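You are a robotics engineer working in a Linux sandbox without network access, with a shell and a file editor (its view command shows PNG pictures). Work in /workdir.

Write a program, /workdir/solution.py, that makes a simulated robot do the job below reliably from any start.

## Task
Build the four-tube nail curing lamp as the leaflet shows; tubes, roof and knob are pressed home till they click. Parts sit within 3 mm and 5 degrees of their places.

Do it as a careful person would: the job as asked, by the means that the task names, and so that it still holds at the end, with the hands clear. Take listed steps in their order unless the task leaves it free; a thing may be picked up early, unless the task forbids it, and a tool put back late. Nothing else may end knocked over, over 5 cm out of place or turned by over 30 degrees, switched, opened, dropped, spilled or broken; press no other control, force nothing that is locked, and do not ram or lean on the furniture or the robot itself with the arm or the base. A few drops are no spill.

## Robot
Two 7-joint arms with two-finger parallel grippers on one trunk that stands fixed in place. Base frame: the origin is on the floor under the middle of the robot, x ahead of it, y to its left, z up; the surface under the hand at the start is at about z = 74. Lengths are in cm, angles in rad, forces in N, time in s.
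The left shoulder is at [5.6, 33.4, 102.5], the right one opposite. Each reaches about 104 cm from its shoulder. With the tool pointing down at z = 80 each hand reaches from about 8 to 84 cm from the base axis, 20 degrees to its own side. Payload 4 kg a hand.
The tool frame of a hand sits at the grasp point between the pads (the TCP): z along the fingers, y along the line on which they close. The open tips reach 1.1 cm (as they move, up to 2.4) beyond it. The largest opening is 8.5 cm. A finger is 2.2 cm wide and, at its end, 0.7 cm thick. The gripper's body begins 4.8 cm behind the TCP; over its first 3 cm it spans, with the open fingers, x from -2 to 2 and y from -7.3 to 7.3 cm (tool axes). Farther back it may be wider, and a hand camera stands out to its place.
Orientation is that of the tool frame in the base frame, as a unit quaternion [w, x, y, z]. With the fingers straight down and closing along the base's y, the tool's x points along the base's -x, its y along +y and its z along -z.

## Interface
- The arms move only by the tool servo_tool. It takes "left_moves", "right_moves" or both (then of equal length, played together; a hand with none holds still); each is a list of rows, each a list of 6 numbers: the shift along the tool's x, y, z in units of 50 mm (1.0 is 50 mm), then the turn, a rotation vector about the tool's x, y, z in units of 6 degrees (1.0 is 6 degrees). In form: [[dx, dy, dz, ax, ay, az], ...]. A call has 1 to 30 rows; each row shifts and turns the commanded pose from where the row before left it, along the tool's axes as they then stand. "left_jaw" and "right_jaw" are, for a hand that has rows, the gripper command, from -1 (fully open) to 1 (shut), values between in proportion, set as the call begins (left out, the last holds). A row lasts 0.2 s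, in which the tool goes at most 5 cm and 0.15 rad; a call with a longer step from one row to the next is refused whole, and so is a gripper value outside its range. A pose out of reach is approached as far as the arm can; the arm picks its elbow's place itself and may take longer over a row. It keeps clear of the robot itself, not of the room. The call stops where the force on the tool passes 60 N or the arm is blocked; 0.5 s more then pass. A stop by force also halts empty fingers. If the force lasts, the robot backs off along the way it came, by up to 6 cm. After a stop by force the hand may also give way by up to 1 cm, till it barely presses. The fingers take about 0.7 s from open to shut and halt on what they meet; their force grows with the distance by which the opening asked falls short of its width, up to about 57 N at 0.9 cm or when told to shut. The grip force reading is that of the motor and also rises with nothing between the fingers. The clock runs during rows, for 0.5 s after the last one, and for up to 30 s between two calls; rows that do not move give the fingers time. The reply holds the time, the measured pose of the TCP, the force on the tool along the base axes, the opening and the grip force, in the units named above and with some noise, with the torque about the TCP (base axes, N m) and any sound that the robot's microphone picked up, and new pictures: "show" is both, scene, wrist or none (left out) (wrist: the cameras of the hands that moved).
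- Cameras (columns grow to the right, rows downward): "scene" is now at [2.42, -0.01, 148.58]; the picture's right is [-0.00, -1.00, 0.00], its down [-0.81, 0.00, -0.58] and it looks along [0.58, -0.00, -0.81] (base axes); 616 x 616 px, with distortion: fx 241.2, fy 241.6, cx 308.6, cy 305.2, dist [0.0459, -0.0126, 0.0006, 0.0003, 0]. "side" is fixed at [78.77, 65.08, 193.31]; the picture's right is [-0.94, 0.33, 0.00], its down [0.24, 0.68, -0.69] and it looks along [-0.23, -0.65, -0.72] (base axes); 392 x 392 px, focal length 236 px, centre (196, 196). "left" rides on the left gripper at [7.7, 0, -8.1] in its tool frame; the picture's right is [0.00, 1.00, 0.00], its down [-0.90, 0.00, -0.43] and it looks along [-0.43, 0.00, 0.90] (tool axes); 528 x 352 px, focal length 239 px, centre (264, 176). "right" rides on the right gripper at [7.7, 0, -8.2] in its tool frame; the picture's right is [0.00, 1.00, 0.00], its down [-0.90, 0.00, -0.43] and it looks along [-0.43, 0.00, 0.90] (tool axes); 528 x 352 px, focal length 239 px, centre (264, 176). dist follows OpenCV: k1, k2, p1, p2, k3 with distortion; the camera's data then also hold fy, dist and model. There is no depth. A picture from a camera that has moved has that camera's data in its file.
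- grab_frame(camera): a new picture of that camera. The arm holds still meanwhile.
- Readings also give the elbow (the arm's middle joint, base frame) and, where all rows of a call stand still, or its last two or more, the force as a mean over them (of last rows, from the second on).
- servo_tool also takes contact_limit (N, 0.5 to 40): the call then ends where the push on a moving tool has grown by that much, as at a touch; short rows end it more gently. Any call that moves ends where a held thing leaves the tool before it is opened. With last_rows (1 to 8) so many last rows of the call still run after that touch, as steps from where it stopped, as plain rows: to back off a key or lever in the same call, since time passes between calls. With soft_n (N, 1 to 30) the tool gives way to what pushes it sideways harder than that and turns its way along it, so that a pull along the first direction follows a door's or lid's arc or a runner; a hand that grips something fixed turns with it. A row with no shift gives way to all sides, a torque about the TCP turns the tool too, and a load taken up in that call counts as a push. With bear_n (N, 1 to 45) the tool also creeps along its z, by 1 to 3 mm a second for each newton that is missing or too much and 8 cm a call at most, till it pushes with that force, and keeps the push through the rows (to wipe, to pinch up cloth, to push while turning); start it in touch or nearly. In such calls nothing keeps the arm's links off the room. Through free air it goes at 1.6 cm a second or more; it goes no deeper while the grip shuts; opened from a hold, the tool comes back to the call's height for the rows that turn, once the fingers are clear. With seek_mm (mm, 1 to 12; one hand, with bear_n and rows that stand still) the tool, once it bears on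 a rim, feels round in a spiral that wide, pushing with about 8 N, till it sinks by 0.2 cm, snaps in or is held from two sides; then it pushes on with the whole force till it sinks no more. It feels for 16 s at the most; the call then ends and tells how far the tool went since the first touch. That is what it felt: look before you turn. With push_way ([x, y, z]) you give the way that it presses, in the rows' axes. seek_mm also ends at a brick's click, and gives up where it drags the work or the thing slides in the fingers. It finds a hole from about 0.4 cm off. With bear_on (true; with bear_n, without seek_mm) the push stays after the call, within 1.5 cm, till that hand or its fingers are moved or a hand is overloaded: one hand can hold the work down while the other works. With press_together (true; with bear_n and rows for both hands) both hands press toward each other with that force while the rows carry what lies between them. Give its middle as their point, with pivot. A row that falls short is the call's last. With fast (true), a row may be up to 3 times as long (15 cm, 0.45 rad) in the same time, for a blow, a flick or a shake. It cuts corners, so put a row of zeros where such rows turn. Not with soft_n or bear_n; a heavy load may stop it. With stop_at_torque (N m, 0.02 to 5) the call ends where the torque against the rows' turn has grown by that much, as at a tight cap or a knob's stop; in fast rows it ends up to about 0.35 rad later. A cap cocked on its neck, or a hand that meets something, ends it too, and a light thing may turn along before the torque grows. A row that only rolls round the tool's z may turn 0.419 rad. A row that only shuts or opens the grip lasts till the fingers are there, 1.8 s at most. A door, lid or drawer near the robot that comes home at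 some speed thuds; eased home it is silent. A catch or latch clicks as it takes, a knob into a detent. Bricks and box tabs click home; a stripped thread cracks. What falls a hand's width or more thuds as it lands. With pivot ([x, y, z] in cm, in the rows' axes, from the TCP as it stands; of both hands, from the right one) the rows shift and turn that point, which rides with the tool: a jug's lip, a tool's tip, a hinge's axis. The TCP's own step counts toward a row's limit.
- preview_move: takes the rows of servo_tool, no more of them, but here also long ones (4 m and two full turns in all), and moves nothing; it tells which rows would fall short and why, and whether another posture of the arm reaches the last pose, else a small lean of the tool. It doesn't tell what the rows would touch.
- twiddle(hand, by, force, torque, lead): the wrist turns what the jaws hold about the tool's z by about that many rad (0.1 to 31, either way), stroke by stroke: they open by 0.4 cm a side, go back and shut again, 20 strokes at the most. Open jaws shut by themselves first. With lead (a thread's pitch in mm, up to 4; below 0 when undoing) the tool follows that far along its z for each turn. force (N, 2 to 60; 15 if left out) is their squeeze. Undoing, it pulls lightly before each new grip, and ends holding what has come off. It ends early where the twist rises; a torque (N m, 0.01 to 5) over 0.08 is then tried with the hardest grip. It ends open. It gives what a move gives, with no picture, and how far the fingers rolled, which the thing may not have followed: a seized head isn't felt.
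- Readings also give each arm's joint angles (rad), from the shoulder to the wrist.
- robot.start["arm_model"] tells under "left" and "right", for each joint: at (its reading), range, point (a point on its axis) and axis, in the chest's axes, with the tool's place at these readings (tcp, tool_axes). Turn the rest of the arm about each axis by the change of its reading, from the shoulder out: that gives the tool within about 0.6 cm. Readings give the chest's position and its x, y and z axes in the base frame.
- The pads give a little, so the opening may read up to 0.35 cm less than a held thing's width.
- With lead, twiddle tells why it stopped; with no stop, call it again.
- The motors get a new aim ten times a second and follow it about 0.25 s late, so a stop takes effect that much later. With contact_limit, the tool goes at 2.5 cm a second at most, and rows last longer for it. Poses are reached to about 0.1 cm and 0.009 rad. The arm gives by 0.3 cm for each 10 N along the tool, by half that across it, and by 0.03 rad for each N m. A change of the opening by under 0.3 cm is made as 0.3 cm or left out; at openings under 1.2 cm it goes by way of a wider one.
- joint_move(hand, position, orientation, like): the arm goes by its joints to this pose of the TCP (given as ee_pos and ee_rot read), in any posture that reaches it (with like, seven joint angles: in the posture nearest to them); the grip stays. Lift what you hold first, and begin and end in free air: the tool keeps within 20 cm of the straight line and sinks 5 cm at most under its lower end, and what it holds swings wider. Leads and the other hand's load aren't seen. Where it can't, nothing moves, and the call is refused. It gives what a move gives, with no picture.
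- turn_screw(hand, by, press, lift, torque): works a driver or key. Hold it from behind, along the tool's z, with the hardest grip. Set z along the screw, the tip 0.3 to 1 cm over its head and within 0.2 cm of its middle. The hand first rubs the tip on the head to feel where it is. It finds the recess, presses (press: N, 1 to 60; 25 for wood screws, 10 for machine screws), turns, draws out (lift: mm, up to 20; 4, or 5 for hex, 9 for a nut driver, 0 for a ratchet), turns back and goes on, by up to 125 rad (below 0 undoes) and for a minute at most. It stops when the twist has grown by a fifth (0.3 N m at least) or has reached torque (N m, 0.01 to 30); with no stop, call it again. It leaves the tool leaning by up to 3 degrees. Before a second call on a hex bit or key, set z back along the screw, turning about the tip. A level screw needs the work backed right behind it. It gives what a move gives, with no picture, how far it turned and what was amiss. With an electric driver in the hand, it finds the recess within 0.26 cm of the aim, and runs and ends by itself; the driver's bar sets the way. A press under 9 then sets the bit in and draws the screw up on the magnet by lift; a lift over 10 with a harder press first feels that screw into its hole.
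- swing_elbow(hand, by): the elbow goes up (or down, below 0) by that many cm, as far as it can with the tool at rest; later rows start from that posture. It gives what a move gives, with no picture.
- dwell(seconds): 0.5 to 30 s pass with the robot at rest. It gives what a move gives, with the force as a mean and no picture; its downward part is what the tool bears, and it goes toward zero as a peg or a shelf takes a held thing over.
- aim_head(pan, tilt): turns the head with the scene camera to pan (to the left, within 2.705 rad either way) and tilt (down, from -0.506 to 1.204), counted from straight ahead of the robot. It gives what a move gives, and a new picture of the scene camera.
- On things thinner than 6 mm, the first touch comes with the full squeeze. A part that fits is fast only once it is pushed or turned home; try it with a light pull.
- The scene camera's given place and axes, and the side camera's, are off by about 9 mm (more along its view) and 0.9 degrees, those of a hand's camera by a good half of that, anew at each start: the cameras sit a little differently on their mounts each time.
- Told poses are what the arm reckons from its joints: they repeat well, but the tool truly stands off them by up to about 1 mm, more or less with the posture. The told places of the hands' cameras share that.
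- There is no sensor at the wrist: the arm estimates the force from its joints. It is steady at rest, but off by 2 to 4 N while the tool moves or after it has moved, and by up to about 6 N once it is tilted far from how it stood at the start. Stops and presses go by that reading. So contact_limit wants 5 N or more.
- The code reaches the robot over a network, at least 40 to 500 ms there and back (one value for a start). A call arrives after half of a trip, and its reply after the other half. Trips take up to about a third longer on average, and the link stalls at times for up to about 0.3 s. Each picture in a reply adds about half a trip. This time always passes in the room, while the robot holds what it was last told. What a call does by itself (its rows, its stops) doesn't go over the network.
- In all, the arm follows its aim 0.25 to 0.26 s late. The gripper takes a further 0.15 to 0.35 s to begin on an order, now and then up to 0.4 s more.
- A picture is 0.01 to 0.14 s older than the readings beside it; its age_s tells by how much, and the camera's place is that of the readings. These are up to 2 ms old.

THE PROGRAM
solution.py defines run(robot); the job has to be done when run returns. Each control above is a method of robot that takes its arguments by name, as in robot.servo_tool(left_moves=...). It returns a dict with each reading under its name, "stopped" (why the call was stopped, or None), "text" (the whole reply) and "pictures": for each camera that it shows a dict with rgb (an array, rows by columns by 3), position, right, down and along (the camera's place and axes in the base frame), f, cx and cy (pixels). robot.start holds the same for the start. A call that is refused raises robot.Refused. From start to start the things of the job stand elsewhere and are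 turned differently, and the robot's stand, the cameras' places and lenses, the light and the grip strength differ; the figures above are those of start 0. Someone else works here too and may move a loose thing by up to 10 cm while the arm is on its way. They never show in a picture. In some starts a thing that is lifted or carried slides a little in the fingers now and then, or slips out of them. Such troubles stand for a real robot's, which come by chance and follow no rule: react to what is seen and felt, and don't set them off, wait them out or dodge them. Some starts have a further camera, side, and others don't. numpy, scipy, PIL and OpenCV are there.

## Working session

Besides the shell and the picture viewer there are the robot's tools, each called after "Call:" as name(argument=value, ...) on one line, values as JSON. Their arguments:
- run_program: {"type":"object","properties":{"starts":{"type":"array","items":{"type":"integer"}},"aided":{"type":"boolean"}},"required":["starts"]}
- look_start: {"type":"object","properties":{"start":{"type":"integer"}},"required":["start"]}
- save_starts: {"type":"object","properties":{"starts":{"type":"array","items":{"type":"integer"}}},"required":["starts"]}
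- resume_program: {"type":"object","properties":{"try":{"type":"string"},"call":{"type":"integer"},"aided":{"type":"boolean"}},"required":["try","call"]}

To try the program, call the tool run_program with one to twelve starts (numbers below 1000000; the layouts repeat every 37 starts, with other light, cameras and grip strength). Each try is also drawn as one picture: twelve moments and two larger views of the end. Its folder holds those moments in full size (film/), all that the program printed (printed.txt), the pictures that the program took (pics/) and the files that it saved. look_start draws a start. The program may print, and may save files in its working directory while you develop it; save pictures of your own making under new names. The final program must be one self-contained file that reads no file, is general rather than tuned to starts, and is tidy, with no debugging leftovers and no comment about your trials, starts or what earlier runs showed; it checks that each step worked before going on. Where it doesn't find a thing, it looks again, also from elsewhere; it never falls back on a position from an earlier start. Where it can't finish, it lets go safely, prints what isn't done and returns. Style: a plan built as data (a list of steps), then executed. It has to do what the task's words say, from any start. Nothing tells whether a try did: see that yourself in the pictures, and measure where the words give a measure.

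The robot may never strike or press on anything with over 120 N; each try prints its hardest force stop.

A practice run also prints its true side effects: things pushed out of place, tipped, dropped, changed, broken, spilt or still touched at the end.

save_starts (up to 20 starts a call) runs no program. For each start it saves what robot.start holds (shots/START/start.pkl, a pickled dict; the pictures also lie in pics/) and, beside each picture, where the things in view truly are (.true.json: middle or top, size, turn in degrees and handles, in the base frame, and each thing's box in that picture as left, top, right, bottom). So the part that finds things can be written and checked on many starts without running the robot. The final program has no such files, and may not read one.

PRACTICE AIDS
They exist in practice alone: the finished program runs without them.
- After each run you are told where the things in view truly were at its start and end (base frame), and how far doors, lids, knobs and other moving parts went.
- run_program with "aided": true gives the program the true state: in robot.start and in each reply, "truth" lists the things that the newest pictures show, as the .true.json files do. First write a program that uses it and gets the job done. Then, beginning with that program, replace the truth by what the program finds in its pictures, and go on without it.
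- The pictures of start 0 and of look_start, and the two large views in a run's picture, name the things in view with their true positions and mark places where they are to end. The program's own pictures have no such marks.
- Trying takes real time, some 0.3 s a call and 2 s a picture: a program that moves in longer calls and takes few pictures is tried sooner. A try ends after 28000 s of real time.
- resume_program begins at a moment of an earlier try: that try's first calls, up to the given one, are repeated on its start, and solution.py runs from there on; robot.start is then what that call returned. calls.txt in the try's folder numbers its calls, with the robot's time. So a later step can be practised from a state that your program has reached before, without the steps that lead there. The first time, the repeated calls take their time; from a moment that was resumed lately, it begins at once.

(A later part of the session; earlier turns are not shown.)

```bash
cd /workdir; cat src/70_bench.py src/60_travel.py src/50_choose.py src/30_hand.py
```

```text
# ---------------------------------------------------------------- what is known of the work

TABLE = 74.0
WORK_AREA = (60, 0), (28, 58)  # middle and half size

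# Height of a loose part's frame over the table, and how far its pose may stray from a first guess.
LIES_AT = {"pan": 1.5, "tube": 1.8, "wall": 0.8, "roof": 0.8, "knob": 0.8}
STRAY = {"body": leeway(1, 1, 1, 0.3, 0.3, 4), "pan": leeway(0.7, 0.7, 0.7, 5, 5, 3),
         "tube": leeway(0.5, 0.5, 0.02, 0.5, 0.5, 3), "wall": leeway(0.5, 0.5, 0.02, 0.5, 0.3, 3),
         "roof": leeway(0.5, 0.5, 0.4, 1, 1, 3), "knob": leeway(0.5, 0.5, 0.02, 0.1, 0.1, 0.1)}
CREDIBLE = {"pan": 0.35, "tube": 0.5, "wall": 0.48, "roof": 0.5, "knob": 0.2}  # colour score times edge support


def within(kind, T, point, margin):
    """Whether a point lies over a thing's footprint, widened by a margin."""
    low, high = np.array(BOUNDS[kind])[:, :2]
    local = apply(inverse(T), point)[:2]
    return np.all((local > low - margin) & (local < high + margin))


class Bench:
    """The two hands, the lamp as far as it is built, the steps that are left and the parts that lie about."""

    def __init__(self, robot, plan):
        readings, sounds = dict(robot.start), []
        self.hands = right, left = [Hand(robot, name, readings, sounds) for name in ("right", "left")]
        right.other, left.other = left, right
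        self.lamp, self.body, self.level = SHAPES["body"], shift(55, 0, TABLE), TABLE
        self.to_do, self.done, self.placed = list(plan), [], set()
        self.loose, self.surveys = defaultdict(list), 0
        self.misses = []  # tool pose and pictures of each failed try to take the present part
        self.roof_offset = np.array((0, -0.03, 0))
        self.calibrated, self.in_doubt = False, True

    @property
    def carrier(self):
        return next((hand for hand in self.hands if hand.load), None)

    @property
    def screens(self):
        return [(self.body, self.lamp.boxes)]

    def tick_off(self, count=1):
        """Count steps as done, or with a count below 0 as open again."""
        plan, count = self.done + self.to_do, len(self.done) + count
        self.done, self.to_do, self.lamp = plan[:count], plan[count:], SHAPES["body"]
        for step in self.done:
            if step.kind:  # parts that sit fast serve as landmarks; the others only hide what is behind them
                self.lamp = self.lamp.joined(SHAPES[step.kind], step.seat[:3, 3], step.kind in ("tube", "roof"))

    def overview(self):
        """Pictures of the whole table, from other places each time."""
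        self.surveys += 1
        dx, dy, facings = [(0, 0, [180]), (-5, -9, [150, 210]), (6, 5, [165, 195])][(self.surveys - 1) % 3]
        views = []
        for hand in self.hands:
            if not hand.load:
                if hand.side * hand.other.tool[1, 3] > -15:
                    park(hand.other, self.body)
                for x, y in ((46, 32), (64, 26)):
                    aim_camera(hand, (x + dx, (y + dy) * hand.side, TABLE + 1), self.body, facings, [42])
                    views.append(hand.look(gap=FULL_GAP))
        return views

    def survey(self):
        """Find the lamp's body and the loose parts."""
        views = self.overview()
        if not self.calibrated:
            for view in views[::2]:
                calibrate_on_fingers(view.hand, view)
                balance_white(view.hand, view)
        self.find_body(views)
        if not self.calibrated:
            self.calibrate()
        if not self.carrier:
            self.find_parts(views)
        self.in_doubt = False

    def find_body(self, views):
        guesses = [T for _, T in candidates("body", views, self.level, *WORK_AREA, 4)]
        fits = [fit(Target(self.lamp, T, STRAY["body"]), views, 7, around(0.7))
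                for T in guesses + [self.body] * self.calibrated]
        best = max(fits, key=lambda result: result.support, default=None)
        if best is None or best.support < 0.5:
            raise Trouble("the lamp's body is not to be seen")
        self.body = levelled(best.pose)

    def calibrate(self):
        """Fix each camera's place on its hand from two near views of the lamp's body."""
        for hand in self.hands[::-1]:
            park(hand.other, self.body)
            views = []
            for facings in ([180], [105, 255]):
                aim_camera(hand, apply(self.body, (0, 0, 3)), self.body, facings, [28])
                views.append(hand.look())
            near = fit(Target(self.lamp, self.body, STRAY["body"]), views, 7, around(0.5, 1))
            mount = hand.mount
            body, support = calibrate_on_body(hand, views, near.pose)
            if support < 0.7:
                hand.mount = mount
                raise Trouble("the lamp's body is not where it was seen")
            self.body, self.level = levelled(body), body[2, 3]
        self.calibrated = True

    def spot(self, kind, views, count):
        """Credible poses of things of a kind that these views show, the best first."""
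        found = []
        for score, guess in candidates(kind, views, self.level + LIES_AT[kind], *WORK_AREA, count):
            result = fit(Target(SHAPES[kind], guess, STRAY[kind], self.screens), views, 3.5)
            if score * result.support > CREDIBLE[kind]:
                found.append((score * result.support ** 3, result.pose))
        return [T for _, T in sorted(found, key=lambda item: -item[0])]

    def find_parts(self, views):
        table = table_outline(views, self.level)
        taken = [("body", self.body)]
        for kind in ("roof", "pan", "tube", "wall", "knob"):
            wanted = sum(step.kind == kind and step not in self.placed for step in self.to_do)
            poses = self.loose[kind] = []
            for T in self.spot(kind, views, 24 if kind == "knob" else wanted + 8) if wanted else ():
                margin = 4 if kind == "wall" else 0.5
                if (len(poses) < wanted and cv2.pointPolygonTest(table, tuple(T[:2, 3]), True) > -2
                        and not any(within(other, U, T[:3, 3], margin if other in ("pan", "roof") else 0.5)
                                    for other, U in taken)):
                    poses.append(T)
                    taken.append((kind, T))

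    def as_known(self, screens):
        """The lamp as a thing to be fitted that has not moved."""
        guess = raised(self.body, self.level - self.body[2, 3])
        return Target(self.lamp, guess, leeway(0.05, 0.05, 0.04, 0.03, 0.03, 0.12), screens)

    def track_body(self, views, screens=()):
        """Follow the body where it has shifted a little."""
        known = self.as_known(screens)
        kept = fit(known, views, 2.2)
        shifted = fit(replace(known, sigma=leeway(0.3, 0.3, 0.04, 0.03, 0.03, 1)), views, starts=around(0.5, 1))
        trace("  kept body", kept)
        trace("  shifted body", shifted)
        result = shifted if shifted.support > kept.support + 0.06 else kept
        if result.support < 0.5:
            raise Trouble("the lamp's body is not where it was seen")
        self.body = levelled(result.pose)

    def relate(self, part, views):
        """Fit a part and the lamp against each other; the first view says where the two are in the room."""
        lamp = self.as_known([(part.guess, part.shape.boxes)])
        lamp, result = fit_together([lamp, part], views, 2.2, adrift=views[1] if len(views) > 1 else None)
        trace("  relate body", lamp)
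        trace("  relate " + next(k for k, s in SHAPES.items() if s is part.shape), result, difference(part.guess, result.pose))
        if lamp.support < 0.5:
            raise Trouble("the lamp's body is not where it was seen")
        self.body = levelled(lamp.pose)
        return result


# ---------------------------------------------------------------- getting about

TRAVEL_LEVEL = 13.0  # over the table; clears the finished lamp


def swing_clearance(hand, start, end, body):
    """Gaps along a move by the joints: to the work and the leaflet, and to the other arm."""
    others, gaps = hand.other.balls(), []
    for share in np.linspace(0, 1, 3 + int(10 * np.abs(end - start).max())):
        elbow, wrist, T = hand.arm.forward(start + share * (end - start))
        balls = hand.bulk(T)
        height = (balls[:, 2] - balls[:, 3]).min() - body[2, 3]
        gaps.append((min(height - TRAVEL_LEVEL + 3.5, room_clearance(T, hand.gap, body) + 2),
                     clearance(np.r_[balls, hand.arm.link_balls(elbow, wrist)], others)))
    return np.array(gaps)


def aloft(hand, T, body, extra=0.0):
    """The pose lifted until hand and load are over everything on the table."""
    balls = hand.bulk(T)
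    lift = body[2, 3] + TRAVEL_LEVEL + extra - (balls[:, 2] - balls[:, 3]).min()
    return hand.arm.eased(raised(T, lift)) if lift > 0.3 else T


def nearest_posture(hand, T, like):
    options = hand.arm.postures(T)
    if options is None or not np.isfinite(options[1]).any():
        return None
    q, cost, _ = options
    return q[np.argmin(np.abs(q - like).sum(axis=1) + np.where(np.isfinite(cost), 0, np.inf))]


def resting_place(hand, body):
    return np.array([38, 46 * hand.side, body[2, 3] + 30])


def best_route(hand, target, joints, body):
    """The roomiest way to a pose: the pose to rise to first, the stops, and the least gap to the other arm."""
    routes, aside = [], (-4, 14 * hand.side, 0)
    for way, extra in itertools.product(range(4), (0, 3, 6, 10)):
        first, last = (aloft(hand, T, body, extra) for T in (hand.aim, target))
        rest = pose(last[:3, :3], resting_place(hand, body))
        detour = [[], [moved(last, aside)], [moved(first, aside)], [moved(first, aside), rest, moved(last, aside)]][way]
        stops = [(T, nearest_posture(hand, T, joints if np.allclose(T[:3, :3], last[:3, :3]) else hand.joints))
                 for T in detour + [last]]
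        chain = [hand.joints, nearest_posture(hand, first, hand.joints), *(q for _, q in stops), joints]
        if any(q is None for q in chain):
            continue
        gaps = [swing_clearance(hand, a, b, body) for a, b in zip(chain, chain[1:])]
        gaps[0][:, 0] = gaps[-1][:, 0] = np.inf  # straight up from the work, and straight down to it
        gaps = np.concatenate(gaps)
        tightness = np.sum(np.maximum((2, 4) - gaps, 0) ** 3)
        routes.append((tightness + 0.5 * way + 0.05 * extra, first, stops, gaps[:, 1].min()))
        if tightness == 0:
            break
    if not routes:
        raise Trouble(f"the {hand.name} hand finds no way there")
    return min(routes, key=lambda route: route[0])[1:]


def travel(hand, target, joints, body):
    """Bring a hand to a pose in the given posture, over the work and round the other arm."""
    hand.reset_aim()
    distance, angle = apart(hand.aim, target)
    if distance > 8 or angle > 30 or np.abs(joints - hand.joints).max() > 0.45:
        first, stops, _ = best_route(hand, target, joints, body)
        if apart(hand.aim, first)[0] > 0.3:
            hand.glide(first)
        for stop in stops:
            hand.swing(*stop)
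    if apart(hand.aim, target)[0] > 0.01:
        hand.glide(target)


def park(hand, body):
    """Take a hand out to its own side, turning it as little as may be."""
    if np.linalg.norm(hand.tool[:3, 3] - resting_place(hand, body)) > 5:
        poses = [shift(*resting_place(hand, body)) @ turn("z", facing) @ turn("x", 180) for facing in range(0, 360, 30)]
        options = [(T, *hand.arm.posture_for([T])) for T in poses]
        target, _, joints = min((option for option in options if np.isfinite(option[1])),
                                key=lambda option: option[1] + np.abs(option[2] - hand.joints).max())
        travel(hand, target, joints, body)


def make_way(hand, path, joints, body):
    """Park the other hand if it is near this one's way to a path, or near the path itself."""
    if (clearance(swept_balls(hand, path, joints), hand.other.balls()) < 6
            or best_route(hand, path[0], joints, body)[2] < 5):
        park(hand.other, body)


def viewpoint(hand, target, facing, lean, distance):
    """The tool pose from which a point shows a little above the middle of the picture."""
    sight = apply(hand.told_mount, (0, -0.2 * distance, distance))
    return shift(*target) @ turn("z", facing) @ turn("y", lean) @ turn("x", 180) @ shift(*-sight)


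def aim_camera(hand, target, body, facings, distances, leans=(-15, 0, 20), others=None, merit=lambda T: 0):
    """Point the camera at a target from whichever of these sides is easiest and has most merit."""
    options, others = [], hand.other.balls() if others is None else others
    for facing, lean, distance in itertools.product(facings, leans, distances):
        T = viewpoint(hand, target, facing, lean, distance)
        cost, joints = hand.arm.posture_for([T], others)
        balls = hand.bulk(T)
        room = min(room_clearance(T, hand.gap, body), clearance(balls, others),
                   (balls[:, 2] - balls[:, 3]).min() - body[2, 3] - TRAVEL_LEVEL + 4)
        if np.isfinite(cost) and room > 3:
            effort = 0.15 * np.abs(joints - hand.joints).max() + (lean / 40) ** 2 + 0.1 * max(6 - room, 0) ** 2
            options.append((cost + effort - merit(T), T, joints))
    if not options:
        raise Trouble(f"the {hand.name} camera cannot get a view")
    travel(hand, *min(options, key=lambda option: option[0])[1:], body)

# ---------------------------------------------------------------- choosing hands, grips and postures

HOVER = 9.0


def room_clearance(T, gap, body):
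    """A hand's least gap to the table and to the leaflet, which leans back behind the work."""
    balls = placed_balls(T, hand_balls(gap))
    x, y, z = (balls[:, :3] - body[:3, 3]).T
    foot = max(17, x[0] + 5)
    slope = (foot + 0.55 * z - x) / np.hypot(1, 0.55)
    leaflet = np.max([slope, np.abs(y) - 26, z - 28], axis=0)
    return (np.minimum(leaflet, z + 1.5) - balls[:, 3]).min()


@dataclass
class Choice:
    cost: float
    hand: Hand
    part: np.ndarray
    grip: Grip
    spin: np.ndarray  # which of its like ways round the part goes in
    joints: np.ndarray


def taking_path(hand, part, grip):
    """Tool poses: hovering over the part, just above it, and gripping it."""
    tip = shift(0, 0, finger_reach(grip.width))
    T = part @ grip.tool @ tip @ turn("x", grip.twist) @ inverse(tip)
    return [hand.arm.eased(raised(T, HOVER)), raised(T, 3), T]


def seating_path(hand, body, step, tool_in_part):
    """Tool poses: hovering over the lamp, level with the housing's top, just short of the part's place, and there."""
    seated, lead_in = step.seat @ tool_in_part, LEAD_IN[step.kind]
    drop = max(HOUSING_TOP + 0.6 - step.seat[2, 3] - lead_in[2] - BOUNDS[step.kind][0][2], 0)
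    gate = body @ moved(seated, np.add(lead_in, (0, -0.05 * drop, drop)))
    return [hand.arm.eased(raised(gate, 2.8)), gate, body @ moved(seated, lead_in), body @ seated]


def station_cost(hand, poses, gap, body):
    cost, joints = hand.arm.posture_for(poses)
    if np.isfinite(cost):
        cost += 2 * max(-room_clearance(poses[-1], gap, body), 0) ** 2
    return cost, joints


def bracing_path(body, x, forward, sideways):
    """Tool poses that bring the flank of the shut fingers to the back edge of the housing's top."""
    edge = body @ shift(x, HOUSING_BACK - 0.3, HOUSING_TOP - 0.3) @ turn("z", 90)
    T = edge @ turn("y", -forward) @ turn("x", 180 + sideways) @ shift(1.48, 0, 1.6 - finger_reach(0))
    behind = moved(T, 1.5 * body[:3, 1])
    return [raised(behind, 5), behind, T]


def brace_options(hand, body, step):
    """Ways for a hand to back the housing up behind this step's socket."""
    options = []
    for aside, forward, sideways in itertools.product((0, -1.5, 1.5, -3, 3), (10, 20), range(-45, 46, 15)):
        path = bracing_path(body, step.seat[0, 3] + aside, forward, sideways)
        cost, _ = station_cost(hand, [path[0], path[2]], 0, body)
        cost += 0.3 * aside ** 2 + ((forward - 12) / 15) ** 2 + (sideways / 50) ** 2
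        if np.isfinite(cost):
            options.append((cost, path, np.concatenate([placed_balls(T, hand_balls(0)) for T in path])))
    return options


def swept_balls(hand, path, joints):
    """The room that a hand and its arm take up along a short path."""
    links = hand.arm.link_balls(*hand.arm.forward(joints)[:2])
    return np.concatenate([links] + [placed_balls(T, hand_balls(4.3)) for T in path])


def best_brace(helper, options, swept):
    """Cost, path and posture of the brace that leaves the other hand most room."""
    best = np.inf, None, None
    if options:
        gaps = clearance(np.array([option[2] for option in options]), swept)
        costs = np.array([option[0] for option in options]) + 0.8 * np.maximum(3 - gaps, 0) ** 2
        costs[gaps < 0.5] = np.inf
        for index in np.argsort(costs)[:12]:
            path = options[index][1]
            cost, joints = helper.arm.posture_for(path, swept)
            if cost + costs[index] < best[0]:
                best = cost + costs[index], path, joints
    return best


def clutter(T, grip, views):
    """How much the pictures show of edges where the open fingertips would come down."""
    x, y = np.meshgrid(np.linspace(-1.3, 1.3, 14), np.outer((-1, 1), grip.opening / 2 + np.linspace(0.1, 0.8, 5)))
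    tips = apply(T, np.dstack([x, y, np.full_like(x, finger_reach(grip.width) - 1.2)]))
    total = sum(view.from_above(tips) for view in views)
    return total[BUSY].sum() / max(total[-1].sum(), 1)


def taking_cost(hand, part, grip, body, misses):
    """Cost and posture of taking a part. After a miss, ways that are unlike it and have more room cost less."""
    path = taking_path(hand, part, grip)
    cost, joints = station_cost(hand, path, grip.opening, body)
    cost += sum(np.exp(-np.sum(np.square(np.divide(apart(T, path[2]), (6, 25))))) for T, _ in misses)
    if misses:
        cost += 15 * clutter(path[2], grip, [view for _, views in misses[-2:] for view in views])
    return cost - 0.03 * hand.side * part[1, 3], joints, part


def choose(hands, step, parts, body, misses):
    """The part, hand and grip with which this step is best done."""
    choices = []
    for hand in hands:
        braces, seats = None, {}
        for grip in GRIPS[step.kind]:
            takes = [taking_cost(hand, part, grip, body, misses) for part in parts]
            cost, take_joints, part = min(takes, key=lambda take: take[0])
            for angle in SYMMETRY[step.kind] if np.isfinite(cost) else ():
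                spin = turn("z", angle)
                path = seating_path(hand, body, step, spin @ grip.tool)
                key = tuple(np.round(path[-1], 2).flat)
                if key not in seats:
                    seats[key] = station_cost(hand, path, grip.opening, body)
                more, seat_joints = seats[key]
                if not np.isfinite(more):
                    continue
                roll = 0.05 * abs(seat_joints[6] - take_joints[6])
                choice = Choice(grip.cost + cost + more + roll, hand, part, grip, spin, take_joints)
                if step.kind == "tube":
                    braces = brace_options(hand.other, body, step) if braces is None else braces
                    choice.cost += best_brace(hand.other, braces, swept_balls(hand, path, seat_joints))[0]
                choices.append(choice)
    best = min(choices, key=lambda choice: choice.cost, default=None)
    if best is None or not np.isfinite(best.cost):
        raise Trouble("no hand reaches both the part and its place")
    return best


class Hand:
    """One arm with its gripper and camera. Both hands share the readings and the sounds heard."""

    def __init__(self, robot, name, readings, sounds):
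        self.robot, self.name, self.readings, self.sounds = robot, name, readings, sounds
        self.arm = Arm(robot.start["arm_model"][name], np.array(robot.start["chest position"]))
        self.side = np.sign(self.arm.shoulder[1])
        self.other = self.load = None
        self.aim = self.tool  # the commanded pose, from which the next rows count
        picture = robot.start["pictures"][name]
        axes = np.array([picture["right"], picture["down"], picture["along"]]).T
        self.told_mount = inverse(self.tool) @ pose(Rotation.from_matrix(axes).as_matrix(), picture["position"])
        self.mount, self.sample = self.told_mount, picture
        self.balance = np.ones(3, np.float32)

    @property
    def tool(self):
        w, x, y, z = self.readings[self.name + "_ee_rot"]
        return pose(Rotation.from_quat([x, y, z, w]).as_matrix(), self.readings[self.name + "_ee_pos"])

    @property
    def gap(self):
        return self.readings[self.name + "_finger_gap"]

    @property
    def force(self):
        return np.array(self.readings[self.name + "_ft_force"])

    @property
    def joints(self):
        return np.array(self.readings[self.name + "_joint angles"])

    @property
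    def clicked(self):
        return any("snap" in sound for sound in self.sounds)

    def bulk(self, T):
        """Balls that cover the gripper and its load at a tool pose."""
        balls = placed_balls(T, hand_balls(self.gap))
        return np.r_[balls, placed_balls(T @ self.load.held, part_balls(self.load.step.kind))] if self.load else balls

    def balls(self):
        return np.r_[self.arm.link_balls(*self.arm.forward(self.joints)[:2]), self.bulk(self.tool)]

    def check_load(self):
        if self.load and self.gap < 0.4 * self.load.grip.width:
            load, self.load = self.load, None
            self.rest(2, gap=load.grip.opening)
            raise Trouble("it slipped out of the fingers")

    def follow(self, poses, gap=None, **options):
        """Send one row for each of up to 30 tool poses."""
        chain = [self.aim, *poses]
        steps = [difference(A, B) for A, B in zip(chain, poses)]
        rows = [[*(step[:3] / 5).tolist(), *(np.degrees(step[3:]) / 6).tolist()] for step in steps]
        if gap is not None:
            options[self.name + "_jaw"] = float(np.clip(1 - 2 * gap / FULL_GAP, -1, 1))
        try:
            reply = self.robot.servo_tool(**{self.name + "_moves": rows}, **options)
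        except self.robot.Refused as refusal:
            raise Trouble(f"the {self.name} arm refused a move ({refusal})") from refusal
        self.readings.update(reply)
        self.sounds.append(str(reply.get("heard")))
        self.aim = chain[-1]
        if reply["stopped"]:
            line = [between(A, B, share) for A, B in zip(chain, poses) for share in np.linspace(0, 1, 11)]
            self.aim = min(line, key=lambda T: np.linalg.norm(difference(T, self.tool) * (1, 1, 1, 10, 10, 10)))
        self.check_load()
        return reply

    def move(self, target, stride=4.0, rest=0, **options):
        """Go straight to a tool pose, by rows of at most `stride`."""
        distance, angle = apart(self.aim, target)
        count = int(np.clip(np.ceil(max(distance / stride, angle / 7)), 1, 30 - rest))
        path = [between(self.aim, target, (row + 1) / count) for row in range(count)]
        return self.follow(path + [target] * rest, **options)

    def glide(self, target, **options):
        """A move through free air, which has to arrive."""
        stopped = self.move(target, **options)["stopped"]
        if stopped or apart(self.tool, target)[0] > 1:
            raise Trouble(f"the {self.name} hand did not get there ({stopped or 'out of reach'})")

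    def move_by(self, way, **options):
        return self.move(moved(self.aim, way), **options)

    def rest(self, rows=3, **options):
        return self.follow([self.aim] * rows, **options)

    def press(self, way, force):
        """Bear along a way in the base frame, yielding to a push from the side."""
        aside, bearing = self.force - way * (way @ self.force), min(force, 45)
        start = moved(self.aim, GIVE * unit(aside) * max(np.linalg.norm(aside) - 4, 0))
        self.follow([start] * 7, bear_n=bearing, push_way=(self.aim[:3, :3].T @ way).tolist())
        # The aim now lies beyond the tool by as much as the arm gives.
        self.aim = moved(self.aim, way * (way @ (self.tool - self.aim)[:3, 3] + GIVE * bearing))
        if force > bearing and not self.clicked:
            self.move_by(way * GIVE * (force - bearing), stride=0.1, rest=3)

    def seek(self, way):
        """Bear lightly along a way and feel round in a spiral until the load sinks in."""
        self.rest(bear_n=10, seek_mm=5, push_way=(self.aim[:3, :3].T @ way).tolist())
        self.aim = moved(self.aim, (self.tool - self.aim)[:3, 3])

    def ease(self):
        """Stop pushing."""
        self.move_by((self.tool - self.aim)[:3, 3], stride=0.5)

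    def reset_aim(self):
        """In free air: give up an aim that the arm plainly does not stand at."""
        distance, angle = apart(self.aim, self.tool)
        if distance > 0.2 or angle > 0.7:
            self.aim = self.tool

    def swing(self, target, joints, halvings=3):
        """Go by the joints to a pose; where the robot finds no way in one go, in shorter legs."""
        x, y, z, w = Rotation.from_matrix(target[:3, :3]).as_quat().tolist()
        try:
            reply = self.robot.joint_move(hand=self.name, position=target[:3, 3].tolist(),
                                          orientation=[w, x, y, z], like=joints.tolist())
        except self.robot.Refused as refusal:
            if not halvings:
                raise Trouble(f"the {self.name} arm finds no way there") from refusal
            middle = (self.joints + joints) / 2
            self.swing(self.arm.forward(middle)[2], middle, halvings - 1)
            return self.swing(target, joints, halvings - 1)
        self.readings.update(reply)
        self.aim = self.tool if reply["stopped"] else target
        self.check_load()
        if reply["stopped"]:
            raise Trouble(f"the {self.name} arm was stopped ({reply['stopped']})")

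    def look(self, **options):
        picture = self.rest(1, show="wrist", **options)["pictures"][self.name]
        return View(self, picture, self.tool, self.gap)
```

```bash
cd /workdir; cat src/10_geometry.py src/20_arm.py src/40_parts.py src/42_shapes.py; cat dev/final.py
```

```text
"""Build the four-tube nail curing lamp: pan, tubes, walls, roof, knob.

Lengths are in cm and poses are 4x4 matrices in the robot's base frame.
"""
import itertools
from collections import Counter, defaultdict
from dataclasses import dataclass, field, replace
from functools import cached_property
from typing import Callable

import cv2
import numpy as np
from scipy.spatial.transform import Rotation


class Trouble(Exception):
    """A step did not work out."""


class Setback(Trouble):
    """A step has to be done again, but nothing calls for a fresh look at the table."""


# ---------------------------------------------------------------- geometry

UP = np.array([0.0, 0.0, 1.0])


def pose(rotation=np.eye(3), position=(0, 0, 0)):
    T = np.eye(4)
    T[:3, :3], T[:3, 3] = rotation, position
    return T


def shift(x, y, z):
    return pose(position=(x, y, z))


def turn(axis, degrees):
    return pose(Rotation.from_euler(axis, degrees, degrees=True).as_matrix())


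def nudge(step):
    """Pose from a shift and a rotation vector."""
    return pose(cv2.Rodrigues(np.array(step[3:], float))[0], step[:3])


def inverse(T):
    return pose(T[:3, :3].T, -T[:3, :3].T @ T[:3, 3])


def apply(T, points):
    return np.asarray(points, float) @ T[:3, :3].T + T[:3, 3]


def moved(T, by):
    return pose(T[:3, :3], T[:3, 3] + by)


def raised(T, by):
    return moved(T, by * UP)


def difference(A, B):
    """Shift and rotation vector from one pose to another, along the first one's axes."""
    D = inverse(A) @ B
    return np.r_[D[:3, 3], Rotation.from_matrix(D[:3, :3]).as_rotvec()]


def between(A, B, share):
    return A @ nudge(share * difference(A, B))


def apart(A, B):
    """Distance and angle (degrees) between two poses."""
    step = difference(A, B)
    return np.linalg.norm(step[:3]), np.degrees(np.linalg.norm(step[3:]))


def heading(vector):
    return np.degrees(np.arctan2(vector[1], vector[0]))


def levelled(T):
    return shift(*T[:3, 3]) @ turn("z", heading(T[:, 0]))


def unit(v):
    return v / np.maximum(np.linalg.norm(v, axis=-1, keepdims=True), 1e-9)


# ---------------------------------------------------------------- the arms

FULL_GAP = 8.53
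GIVE = 0.055  # cm by which an arm yields to each newton
SWIVELS = np.radians(np.arange(-40, 81, 10))


def finger_reach(gap):
    """How far the fingertips stand beyond the TCP at this opening."""
    return np.sqrt(5.7 ** 2 - (gap / 2 - 0.7) ** 2) - 3.347


def hand_balls(gap):
    """Balls (x, y, z, radius) in the tool frame that cover gripper and camera."""
    half, tip = gap / 2, finger_reach(gap)
    finger = [(0, half + 0.5, tip - 1.2, 1.2), (0, half + 0.7, tip - 3.2, 1.4),
              (0, half + 1.2, tip - 5.4, 2.0), (0, 0.5 * half + 3.6, -6.3, 2.0)]
    mirrored = [(x, -y, z, r) for x, y, z, r in finger]
    return np.array(finger + mirrored + [
        (0, 0, -9.5, 4.3), (0, 0, -14, 4.6), (0, 0, -19, 4.7), (0, 0, -25, 4.8),
        (7.9, 1.2, -9.8, 2.4), (7.9, -1.2, -9.8, 2.4), (5.5, 0, -12.5, 2.5), (-3.8, 0, -11.5, 2.9),
        (7, 2, -18.5, 3), (7, -2, -18.5, 3)])


def placed_balls(T, balls):
    return np.c_[apply(T, balls[:, :3]), balls[:, 3]]


def clearance(balls, others):
    """Least gap between two sets of balls; the first may be a stack of sets."""
    gaps = np.linalg.norm(balls[..., :, None, :3] - others[:, :3], axis=-1)
    return (gaps - balls[..., :, None, 3] - others[:, 3]).min(axis=(-1, -2))


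def zyz(R):
    """Euler angles about z, y, z of a stack of rotations, the middle one positive."""
    return np.stack([np.arctan2(R[:, 1, 2], R[:, 0, 2]), np.arccos(np.clip(R[:, 2, 2], -1, 1)),
                     np.arctan2(R[:, 2, 1], -R[:, 2, 0])], axis=1)


class Arm:
    """An arm as a ball shoulder, a hinge elbow and a ball wrist."""

    def __init__(self, model, chest):
        T, points, axes = np.eye(4), [], []
        for at, point, axis in zip(model["at"], np.array(model["point"]), np.array(model["axis"])):
            points.append(apply(T, point))
            axes.append(T[:3, :3] @ axis)
            R = cv2.Rodrigues(-at * unit(axis))[0]
            T = T @ pose(R, point - R @ point)
        tool = T @ pose(np.array(model["tool_axes"]).T, model["tcp"])
        self.sign = np.sign(np.sum(axes, axis=1))
        self.range = np.array(model["range"])
        self.shoulder = chest + (*points[0][:2], points[1][2])
        self.upper = points[3][2] - points[1][2]
        self.fore = points[5][2] - points[3][2]
        self.palm = tool[2, 3] - points[5][2]
        self.flange = np.round(tool[:3, :3])

    def forward(self, q):
        """Elbow, wrist and tool pose at these joint angles."""
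        a = q * self.sign
        upper = Rotation.from_euler("ZYZ", a[:3]).as_matrix()
        fore = upper @ Rotation.from_euler("Y", a[3]).as_matrix()
        R = fore @ Rotation.from_euler("ZYZ", a[4:]).as_matrix() @ self.flange
        elbow = self.shoulder + self.upper * upper[:, 2]
        wrist = elbow + self.fore * fore[:, 2]
        return elbow, wrist, pose(R, wrist + self.palm * R[:, 2])

    def link_balls(self, elbow, wrist):
        steps = np.linspace(0, 1, 6)[:, None]
        elbow, wrist = elbow[..., None, :], wrist[..., None, :]
        centres = np.concatenate([self.shoulder + steps[2:] * (elbow - self.shoulder),
                                  elbow + steps[1:] * (wrist - elbow)], axis=-2)
        return np.concatenate([centres, np.full(centres.shape[:-1] + (1,), 6.0)], axis=-1)

    def eased(self, T):
        """The pose drawn in towards the shoulder until the arm has some stretch left."""
        out = T[:3, 3] - self.palm * T[:3, 2] - self.shoulder
        allowed = np.sqrt(max((self.upper + self.fore - 2.5) ** 2 - out[2] ** 2, 0))
        out[2] = 0
        return moved(T, -unit(out) * np.clip(np.linalg.norm(out) - allowed, 0, 14))

    def postures(self, T):
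        """For each elbow swivel: joint angles, how awkward they are, and the links' balls."""
        wrist = T[:3, 3] - self.palm * T[:3, 2]
        span = np.linalg.norm(wrist - self.shoulder)
        slack = self.upper + self.fore - span
        if slack < 0.3 or span < 26:
            return None
        along = (wrist - self.shoulder) / span
        left = unit(np.cross(UP, along))
        foot = (self.upper ** 2 - self.fore ** 2 + span ** 2) / (2 * span)
        ring = (np.cos(SWIVELS)[:, None] * np.cross(along, left)
                + np.sin(SWIVELS)[:, None] * left * np.sign(self.shoulder[1]))
        elbow = self.shoulder + foot * along + np.sqrt(self.upper ** 2 - foot ** 2) * ring
        z1, z2 = unit(elbow - self.shoulder), unit(wrist - elbow)
        hinge = unit(np.cross(z1, z2))
        upper = np.stack([np.cross(hinge, z1), hinge, z1], axis=2)
        fore = np.stack([np.cross(hinge, z2), hinge, z2], axis=2)
        q = self.sign * np.c_[zyz(upper), np.arccos(np.sum(z1 * z2, axis=1)),
                              zyz(fore.transpose(0, 2, 1) @ T[:3, :3] @ self.flange.T)]
        room = np.minimum(q - self.range[:, 0], self.range[:, 1] - q)
        room = np.minimum(np.delete(room, 3, axis=1).min(axis=1), np.abs(q[:, 5]) - 0.1)
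        room = np.minimum(room, self.range[3, 1] + 0.1 - q[:, 3])
        cost = (0.6 * (SWIVELS - 0.35) ** 2 + 30 * np.maximum(0.35 - room, 0) ** 2
                + 0.25 * max(3 - slack, 0) ** 2 + np.where(room < 0.08, np.inf, 0))
        return q, cost, self.link_balls(elbow, wrist)

    def posture_for(self, poses, others=None):
        """Cost and joint angles of the easiest posture for a short path of tool poses."""
        options = [self.postures(T) for T in poses]
        if any(option is None for option in options):
            return np.inf, None
        cost = np.max([option[1] for option in options], axis=0)
        for (q0, _, _), (q1, _, _) in zip(options, options[1:]):
            cost[np.abs(q1 - q0).max(axis=1) > 2] = np.inf
        if others is not None:
            gap = np.min([clearance(option[2], others) for option in options], axis=0)
            cost += 0.05 * np.maximum(8 - gap, 0) ** 2 + np.where(gap < 1.5, np.inf, 0)
        best = np.argmin(cost)
        return cost[best], options[0][0][best]


# ---------------------------------------------------------------- the lamp and its parts
# The body's frame lies under the middle of its base plate, y towards the socket housing.
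# Every part's frame is parallel to it once the part is in its place.

FLOOR, HOUSING_FACE, HOUSING_BACK, HOUSING_TOP = 1.1, 5.0, 10.5, 9.2
SHAFT = (7.0, 7.75)
SOCKETS = [(-8.1, 5.2), (8.1, 5.2), (-2.7, 7.2), (2.7, 7.2)]  # x and z, the low ones first
PAN_LIP = -8.41
WALL_PLAY = 0.61  # an opening of the fingers that sets a wall upright without holding it

# Opposite corners of each part's bounding box.
BOUNDS = {"pan": ((-9.5, -6.7, 0), (9.5, 6.7, 1.6)), "tube": ((-1.6, -7.75, -1), (1.6, 7.75, 1)),
          "wall": ((-0.2, -7.25, 0), (0.2, 7.25, 7.7)), "roof": ((-11.9, -6.95, 0), (11.9, 6.95, 2.8)),
          "knob": ((-1.1, -1.1, 0), (1.1, 1.1, 1.6)), "body": ((-12.2, -10.5, 0), (12.2, 10.5, HOUSING_TOP))}


def tube_seat(number):
    x, z = SOCKETS[number]
    return shift(x, -1.55, z)


def part_balls(kind):
    low, high = np.array(BOUNDS[kind])
    axes = [np.linspace(a, b, 2 + int((b - a) / 5)) for a, b in zip(low, high)]
    return np.array([(*point, 0.1) for point in itertools.product(*axes)])


@dataclass
class Grip:
    """A way to hold a part: the tool's pose in the part's frame."""
    tool: np.ndarray
    width: float
    opening: float
    cost: float
    twist: float = 0.0  # degrees by which the jaws may stand askew while they take the part


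def grip(spot, facing, lean, width, opening, cost=0.0, twist=0.0):
    """Fingertips reach down to `spot`; the camera stands towards `facing`, and the wrist leans that way."""
    lift = 1.1 * abs(np.sin(np.radians(lean)))
    tool = (raised(shift(*spot), lift) @ turn("z", facing) @ turn("y", lean) @ turn("x", 180)
            @ shift(0, 0, -finger_reach(width)))
    return Grip(tool, width, opening, cost + 0.1 * twist ** 2, twist)


GRIPS = {
    "pan": [grip((0, -6.5, 0.45), facing, lean, 0.4, 2.6, (lean / 10) ** 2)
            for facing in (0, 180) for lean in (-15, 0, 15)],
    "tube": [grip((0, 5.1, -0.8), -90, lean, 3.2, 4.3, ((lean - 20) / 12) ** 2)
             for lean in (5, 10, 15, 20, 25, 30, 35)],
    "wall": [grip((0, 0, 5.6), facing, lean, 0.4, 2.2, (lean / 20) ** 2, twist)
             for facing in (90, -90) for lean in (-30, -20, -10, 0, 10, 20, 25)
             for twist in (0, -3, 3, -6, 6, -8, 8)],
    "roof": [grip((0, 0, 1.4), facing, lean, 1.4, 4.0, (lean / 10) ** 2, twist)
             for facing in (0, 180) for lean in (-20, -10, 0, 10, 20) for twist in (0, -4, 4)]
            + [grip((0, 0, 1.4), facing, lean, 7.0, FULL_GAP, 2 + (lean / 10) ** 2)
               for facing in (90, -90) for lean in (-20, -10, 0, 10, 20)],
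    "knob": [grip((0, 0, 0.25), facing, lean, 2.2, 3.5, (lean / 14) ** 2 + 0.3 * (lean < 0))
             for facing in range(0, 360, 15) for lean in (-25, -15, 0, 10, 20, 25, 30)],
}

# Turns about the upright that leave a part looking the same.
SYMMETRY = {"pan": (0,), "tube": (0,), "wall": (0, 180), "roof": (0, 180), "knob": range(0, 360, 15)}

# From above its place a part comes down to this point (body frame, from its place) and then goes straight in.
LEAD_IN = {"pan": (0, -0.6, 2.5), "tube": (0, -2.3, 0), "wall": (0, 0, 2.0),
           "roof": (0, -0.1, 2.0), "knob": (0, 0, 2.0)}

# ---------------------------------------------------------------- outlines of the things
# An edge runs from a to b between two faces. Its cue names what sets the inner side apart.

ANY, DARK, PINK, PURPLE, GOLD = range(5)


def edge(a, b, normal, other, cue, radius=0.0, outward=None):
    outward = np.add(normal, other) if outward is None else outward
    return [(np.array(a, float), np.array(b, float), normal, other, outward, cue, radius)]


def block(low, high, cue, radius=0.0, without=()):
    """Edges of a box, apart from those of the faces named in `without`, such as "-z"."""
    edges, bounds = [], np.array([low, high], float)
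    for along in range(3):
        i, j = (along + 1) % 3, (along + 2) % 3
        for si, sj in itertools.product((0, 1), repeat=2):
            if {"-+"[si] + "xyz"[i], "-+"[sj] + "xyz"[j]} & set(without):
                continue
            ends = bounds + np.eye(3)[along] * [[radius], [-radius]]
            ends[:, i], ends[:, j] = bounds[si, i], bounds[sj, j]
            edges += edge(*ends, np.eye(3)[i] * (2 * si - 1), np.eye(3)[j] * (2 * sj - 1), cue, radius)
    return edges


def patch(centre, half_a, half_b, cue):
    """Edges of a flat mark that faces towards half_a x half_b."""
    centre, half_a, half_b = np.array([centre, half_a, half_b], float)
    normal = unit(np.cross(half_a, half_b))
    return [e for out, along in ((half_a, half_b), (-half_a, half_b), (half_b, half_a), (-half_b, half_a))
            for e in edge(centre + out - along, centre + out + along, normal, normal, cue, outward=out)]


def rod(a, b, radius, cue):
    """The two contours of a cylinder."""
    none = np.zeros(3)
    return edge(a, b, none, none, cue, radius) + edge(b, a, none, none, cue, radius)


def rim(z, radius, facing):
    angles = np.linspace(0, 2 * np.pi, 25)
    ring = np.c_[np.cos(angles), np.sin(angles), np.zeros(25)]
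    return [e for a, b in zip(ring, ring[1:])
            for e in edge(radius * a + z * UP, radius * b + z * UP, facing * UP, unit(a + b), ANY)]


class Shape:
    """Points along a thing's edges, and the boxes with which it hides what lies behind it."""

    def __init__(self, rows, boxes=()):
        self.rows, self.boxes = np.array(rows), np.array(boxes, float).reshape(-1, 2, 3)
        self.point, self.tangent, self.normal, self.other, self.outward = np.split(self.rows[:, :15], 5, axis=1)
        self.cue, self.radius = self.rows[:, 15].astype(int), self.rows[:, 16]

    def joined(self, other, at, with_edges):
        rows = other.rows + np.r_[at, np.zeros(14)]
        return Shape(np.r_[self.rows, rows] if with_edges else self.rows, np.r_[self.boxes, other.boxes + at])


def dotted(edges, spacing):
    rows = []
    for a, b, normal, other, outward, cue, radius in edges:
        count = max(1, int(np.linalg.norm(b - a) / spacing))
        for share in (np.arange(count) + 0.5) / count:
            rows.append([*(a + share * (b - a)), *unit(b - a), *normal, *other, *outward, cue, radius])
    return rows


def both_sides(low, high):
    return [(low, high), ((-high[0], *low[1:]), (-low[0], *high[1:]))]


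def body_shape():
    plate = ((-12.2, -10.5, 0), (12.2, 10.5, 0.9))
    housing = ((-12.2, HOUSING_FACE, FLOOR), (12.2, HOUSING_BACK, HOUSING_TOP))
    tracks = both_sides((10.65, -10.25, FLOOR), (11.77, HOUSING_FACE, 2.3))
    edges = block(*plate, ANY, without=["-z"]) + block(*housing, ANY, 0.3, ["-z"])
    for track in tracks:
        edges += block(*track, ANY, without=["-z", "+y"])
    for x in (-11.2, 11.2):
        edges += patch((x, -2.6, 2.3), (0.235, 0, 0), (0, 7.3, 0), DARK)
    for x, z in SOCKETS:
        edges += patch((x, HOUSING_FACE, z), (1.35, 0, 0), (0, 0, 0.45), DARK)
    edges += rod((*SHAFT, HOUSING_TOP), (*SHAFT, HOUSING_TOP + 1), 0.3, DARK)
    return Shape(dotted(edges, 0.6), [plate, housing] + tracks)


def pan_shape():
    plate, lip = ((-9.52, -6.3, 0), (9.52, 6.72, 0.22)), ((-9.45, -6.71, 0), (9.45, -6.31, 1.55))
    return Shape(dotted(block(*plate, ANY, without=["-z", "-y"]) + block(*lip, PINK), 0.5), [plate, lip])


def tube_shape():
    base, post = ((-1.55, 3.85, -0.9), (1.55, 6.53, 0.9)), ((-0.57, 6.53, -0.36), (0.57, 7.75, 0.36))
    glass = ((-1.1, -7.6, -0.4), (1.1, 3.85, 0.4))
    edges = block(*base, PURPLE, 0.08) + block(*post, PURPLE, without=["-y"])
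    for x in (-0.71, 0.71):
        edges += rod((x, -7.2, 0), (x, 3.7, 0), 0.59, ANY)
    return Shape(dotted(edges, 0.35), [base, post, glass])


def wall_shape():
    sheet = ((-0.19, -7.21, 0), (0.19, 7.21, 7.66))
    edges = block(*sheet, PINK, without=["-z"])
    for x in (-0.22, 0.22):
        face = (np.sign(x), 0, 0)
        edges += edge((x, -6.59, 7), (x, 6.59, 7), face, face, PINK, outward=-UP)
        for y in (-6.59, 6.59):
            edges += edge((x, y, 1.5), (x, y, 7), face, face, PINK, outward=(0, -y, 0))
    return Shape(dotted(edges, 0.35), [sheet])


def wall_front_shape():
    front = ((-0.19, -7.21, 1.2), (0.19, -3, 7.66))
    return Shape(dotted(block(*front, PINK, without=["-z", "+y"]), 0.12), [front])


def roof_shape():
    sheet, handle = ((-11.89, -6.95, 0.9), (11.89, 6.95, 1.17)), ((-3.45, -0.68, 1.17), (3.45, 0.68, 2.72))
    edges = block(*sheet, PINK, without=["-z"]) + block(*handle, ANY, without=["-z"])
    return Shape(dotted(edges, 0.5), [sheet, handle] + both_sides((11.55, -6.95, 0), (11.89, 6.95, 0.9)))


def knob_shape():
    edges = rod((0, 0, 0.1), (0, 0, 1.5), 1.14, GOLD) + rim(1.57, 1.08, 1) + rim(0.05, 1.1, -1)
    return Shape(dotted(edges, 0.2))


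# Outline of a fully open finger as the hand's camera sees it, in the tool frame.
FINGER_OUTLINE = [
    [(-1.1, 4.27, -2.6), (-1.1, 4.27, 0.4)], [(-0.9, 4.27, 1.08), (0.9, 4.27, 1.08)],
    [(1.1, 4.33, 0.76), (1.1, 4.9, 0.76)], [(1.1, 4.9, 0.65), (1.1, 4.9, 0.1)],
    [(0.7, 5.59, -1.5), (0.7, 5.6, -2.5)]]


def finger_shape():
    edges, eye = [], np.array([7.7, 0, -8.1])
    for side in (1, -1):
        for a, b in np.array(FINGER_OUTLINE) * (1, side, 1):
            edges += edge(a, b, eye - a, a - eye, DARK, outward=side * np.cross(eye - a, b - a))
    return Shape(dotted(edges, 0.14))


def finger_boxes(gap):
    half, tip = gap / 2, finger_reach(gap)
    boxes = [((-1.2, half - 0.02, tip - 3.8), (1.2, half + 0.8, tip)),
             ((-1.2, half + 0.7, tip - 3.8), (1.2, half + 1.6, tip - 0.8)),
             ((-2.1, half + 0.1, -9), (2.1, half + 5, tip - 3.5)),
             ((-2.1, 0, -9), (2.1, half + 0.1, tip - 5.2))]
    return np.array(boxes + [((low[0], -high[1], low[2]), (high[0], -low[1], high[2])) for low, high in boxes])


def gripper_boxes(gap):
    return np.r_[finger_boxes(gap), [((-4.5, -4.5, -35), (4.5, 4.5, -8)), ((4, -3.5, -14), (10.3, 3.5, -7.5))]]


SHAPES = {"body": body_shape(), "pan": pan_shape(), "tube": tube_shape(), "wall": wall_shape(),
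          "wall front": wall_front_shape(), "roof": roof_shape(), "knob": knob_shape(), "fingers": finger_shape()}

import glob,re,ast
s=''.join(open(f).read() for f in sorted(glob.glob('/workdir/src/*.py')))
s=''.join(l for l in s.splitlines(True) if not l.lstrip().startswith('trace('))
s=re.sub(r'\n+(# -{20,})',r'\n\n\n\1',s); s=re.sub(r'\n{4,}','\n\n\n',s)
t=ast.parse(s); open('/workdir/solution.py','w').write(s)
# unused names
names=[n.id for n in ast.walk(t) if isinstance(n,ast.Name) and isinstance(n.ctx,ast.Load)]+[n.attr for n in ast.walk(t) if isinstance(n,ast.Attribute) and isinstance(n.ctx,ast.Load)]
for n in ast.walk(t):
    if isinstance(n,(ast.FunctionDef,ast.ClassDef)) and n.name not in names and n.name not in('run','__init__'): print('unused def',n.name)
    if isinstance(n,ast.Attribute) and isinstance(n.ctx,ast.Store) and n.attr not in names: print('unused attr',n.attr)
    if isinstance(n,ast.FunctionDef):
        loads={m.id for m in ast.walk(n) if isinstance(m,ast.Name) and isinstance(m.ctx,ast.Load)}
        for v in {m.id for m in ast.walk(n) if isinstance(m,ast.Name) and isinstance(m.ctx,ast.Store)}|{a.arg for a in n.args.args}:
            if v not in loads and v not in('_','self'): print('unused local',n.name,v)
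for n in t.body:
    if isinstance(n,ast.Assign):
        for m in ast.walk(n):
            if isinstance(m,ast.Name) and isinstance(m.ctx,ast.Store) and m.id not in names: print('unused global',m.id)
print(len(s.splitlines()),'lines; longest',max(map(len,s.splitlines())), 'trace' in s)
for i,l in enumerate(s.splitlines()):
    if len(l)>120: print(i+1,len(l),l.strip()[:70])
```

```bash
cd /workdir; grep -n "=====" runs/042_start214/out.txt | tail -6; grep -n "=====\|TROUBLE" runs/040_start221/out.txt | tail -16; ls dev; cat dev/exp*.py | head -60
```

```text
127:275 599.3 ===== stand in the right wall 
148:307 675.9 ===== check the walls 
155:319 713.0 ===== press on the roof 
172:350 778.2 ===== press on the timer knob 
189:383 853.9 ===== check the walls under the roof 
196:396 884.7 ===== [] 
84:194 445.5 ===== slide the pan home 
88:203 462.9 ===== plug in the upper right tube 
106:245 558.1 ===== stand in the left wall 
127:278 618.9 ===== stand in the right wall 
148:310 681.7 ===== check the walls 
155:322 709.1 ===== press on the roof 
173:354 767.1 ===== press on the timer knob 
176:360 778.0 TROUBLE it is not where it was seen 
178:373 825.0 TROUBLE it is not where it was seen 
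182:389 861.1 TROUBLE the left hand did not get there (stopped in row 4 (left hand): the force on the tool changed by as much as was asked; the commanded pose now lies on the row's line, as far along as the tool got) 
186:405 906.9 TROUBLE the left hand did not get there (stopped in row 4 (left hand): the force on the tool changed by as much as was asked; the commanded pose now lies on the row's line, as far along as the tool got) 
188:418 948.0 TROUBLE it is not where it was seen 
190:431 987.7 TROUBLE it is not where it was seen 
192:444 1027.5 TROUBLE it is not where it was seen 
194:458 1067.7 TROUBLE it is not where it was seen 
198:474 1111.8 TROUBLE the left hand did not get there (stopped in row 4 (left hand): the force on the tool changed by as much as was asked; the commanded pose now lies on the row's line, as far along as the tool got) 
ba.py
body.pkl
body_data.py
cal_016_start111.pkl
cal_016_start114.pkl
cal_017_start118.pkl
cal_017_start125.pkl
cal_017_start133.pkl
cal_017_start134.pkl
cal_017_start141.pkl
cal_017_start145.pkl
cal_017_start147.pkl
cal_017_start21.pkl
cal_017_start31.pkl
cal_017_start9.pkl
cal_left.npy
cal_right.npy
calls.py
clean_035.py
creep.py
creeps.py
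e1.py
e2.py
e_gap.py
e_knob.py
e_lean.py
e_wall.py
e_wall2.py
ed.py
explib.py
final.py
fit_body.py
fit_fingers.py
fit_parts.py
fit_parts2.py
layouts.py
leaf.py
leafplane.npy
lean.pkl
lean_data.py
lib.py
mk.sh
mont.py
mount2_left.npy
mount2_right.npy
pan.py
plan_all.py
pr.sh
rec.py
rect.py
score.py
shapefit.py
slides.py
t_body.py
t_cal.py
t_lean.py
t_lean2.py
t_map.py
t_parts.py
t_ref.py
t_take.py
t_wb.py
truth.py
v1.py
v2.py
v3.py
v_lean.py
walls.py
wrap.py
wy.py
x1.py
x2.py
x3.py
x4.py
x5.py
x6.py
import numpy as np, cv2, time
from scipy.spatial.transform import Rotation as Rot
def quat2R(q): return Rot.from_quat([q[1],q[2],q[3],q[0]]).as_matrix()
def R2quat(R):
    q=Rot.from_matrix(R).as_quat(); return [float(q[3]),float(q[0]),float(q[1]),float(q[2])]
def Rz(a): return Rot.from_euler('z',a,degrees=True).as_matrix()
def Ry(a): return Rot.from_euler('y',a,degrees=True).as_matrix()
def Rx(a): return Rot.from_euler('x',a,degrees=True).as_matrix()
DOWN=np.diag([-1.,1,-1])
CAM=np.array([7.7,0,-8.1])
CAMR=np.array([[0,1,0],[-0.903,0,-0.43],[-0.43,0,0.903]]).T
def ori(yaw,lean=0): return Rz(yaw)@Ry(-lean)@DOWN
def jw(gap): return float(np.clip(1-2*gap/8.53,-1,1))
class Bot:
    def __init__(s,robot):
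        s.r=robot; s.last=robot.start; s.cmd={h:s.pose(h) for h in('left','right')}; s.n=0
    def pose(s,h): return np.array(s.last[h+'_ee_pos'],float),quat2R(s.last[h+'_ee_rot'])
    def rows(s,p0,R0,p1,R1,step=4.0,astep=0.13):
        rv=Rot.from_matrix(R0.T@R1).as_rotvec()
        n=int(max(1,np.ceil(np.linalg.norm(p1-p0)/step),np.ceil(np.linalg.norm(rv)/astep)))
        out=[];R=R0
        for i in range(n):
            d=R.T@((p1-p0)/n)
            out.append([*(d/5.0),*(rv/n/np.radians(6))]); R=R@Rot.from_rotvec(rv/n).as_matrix()
        return [[float(x) for x in r] for r in out]
    def say(s,h,tag=''):
        p1,R1=s.pose(h); p,R=s.cmd[h]; L=s.last
        extra=[l for l in L['text'].split('\n') if not l.startswith(('t:','left_','right_','chest','left joints','right joints'))]
        print(s.n,tag,h[0],L['t'],p1,'e',np.round(p1-p,2),np.round(np.degrees(Rot.from_matrix(R1@R.T).as_rotvec()),1),'F',L[h+'_ft_force'],'T',L[h+'_wrist_torque'],'g',L[h+'_finger_gap'],L[h+'_gripper_force'],'q',np.round(L[h+'_joint angles'],1).tolist(),*extra)
    def truth(s,*names):
        r=s.r.grab_frame(camera='scene'); s.n+=1
        for t in r['truth']:
            if any(n in t['name'] for n in names): print('    ',t['name'],t['centre'],t['yaw'],t['tilt'],t['foot_top_z'])
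    def go(s,h,p=None,R=None,jaw=None,step=4.0,show=None,hold=0,tag='',**kw):
        p0,R0=s.cmd[h]
        if R is None: R=R0
        if p is None: p=p0
        p=np.array(p,float)
        rows=s.rows(p0,R0,p,R,step)+[[0.]*6]*hold
        s.cmd[h]=(p,R)
        while rows:
            a={h+'_moves':rows[:30]}; rows=rows[30:]
            if jaw is not None: a[h+'_jaw']=jaw
            if show and not rows: a['show']=show
            s.last=s.r.servo_tool(**a,**kw); s.n+=1
            if s.last['stopped']: break
        s.say(h,tag)
        if s.last['stopped']:
            d=p-p0; m=s.pose(h)[0]
            s.cmd[h]=(p0+d*((m-p0)@d)/(d@d),R) if 'line' in s.last['stopped'] else s.pose(h)
        return s.last
    def by(s,h,d,**kw): return s.go(h,s.cmd[h][0]+np.array(d,float),**kw)
    def jaw(s,h,gap,**kw): return s.go(h,jaw=jw(gap),hold=3,**kw)
    def look(s,h,target,dist,yaw,pitch,jaw=None):
        R=Rz(yaw)@Ry(-(64.5-pitch))@DOWN
        along=R@CAMR[:,2]
        cam=np.array(target,float)-dist*along
        return s.go(h,cam-R@CAM,R,jaw=jaw,show='wrist')
```

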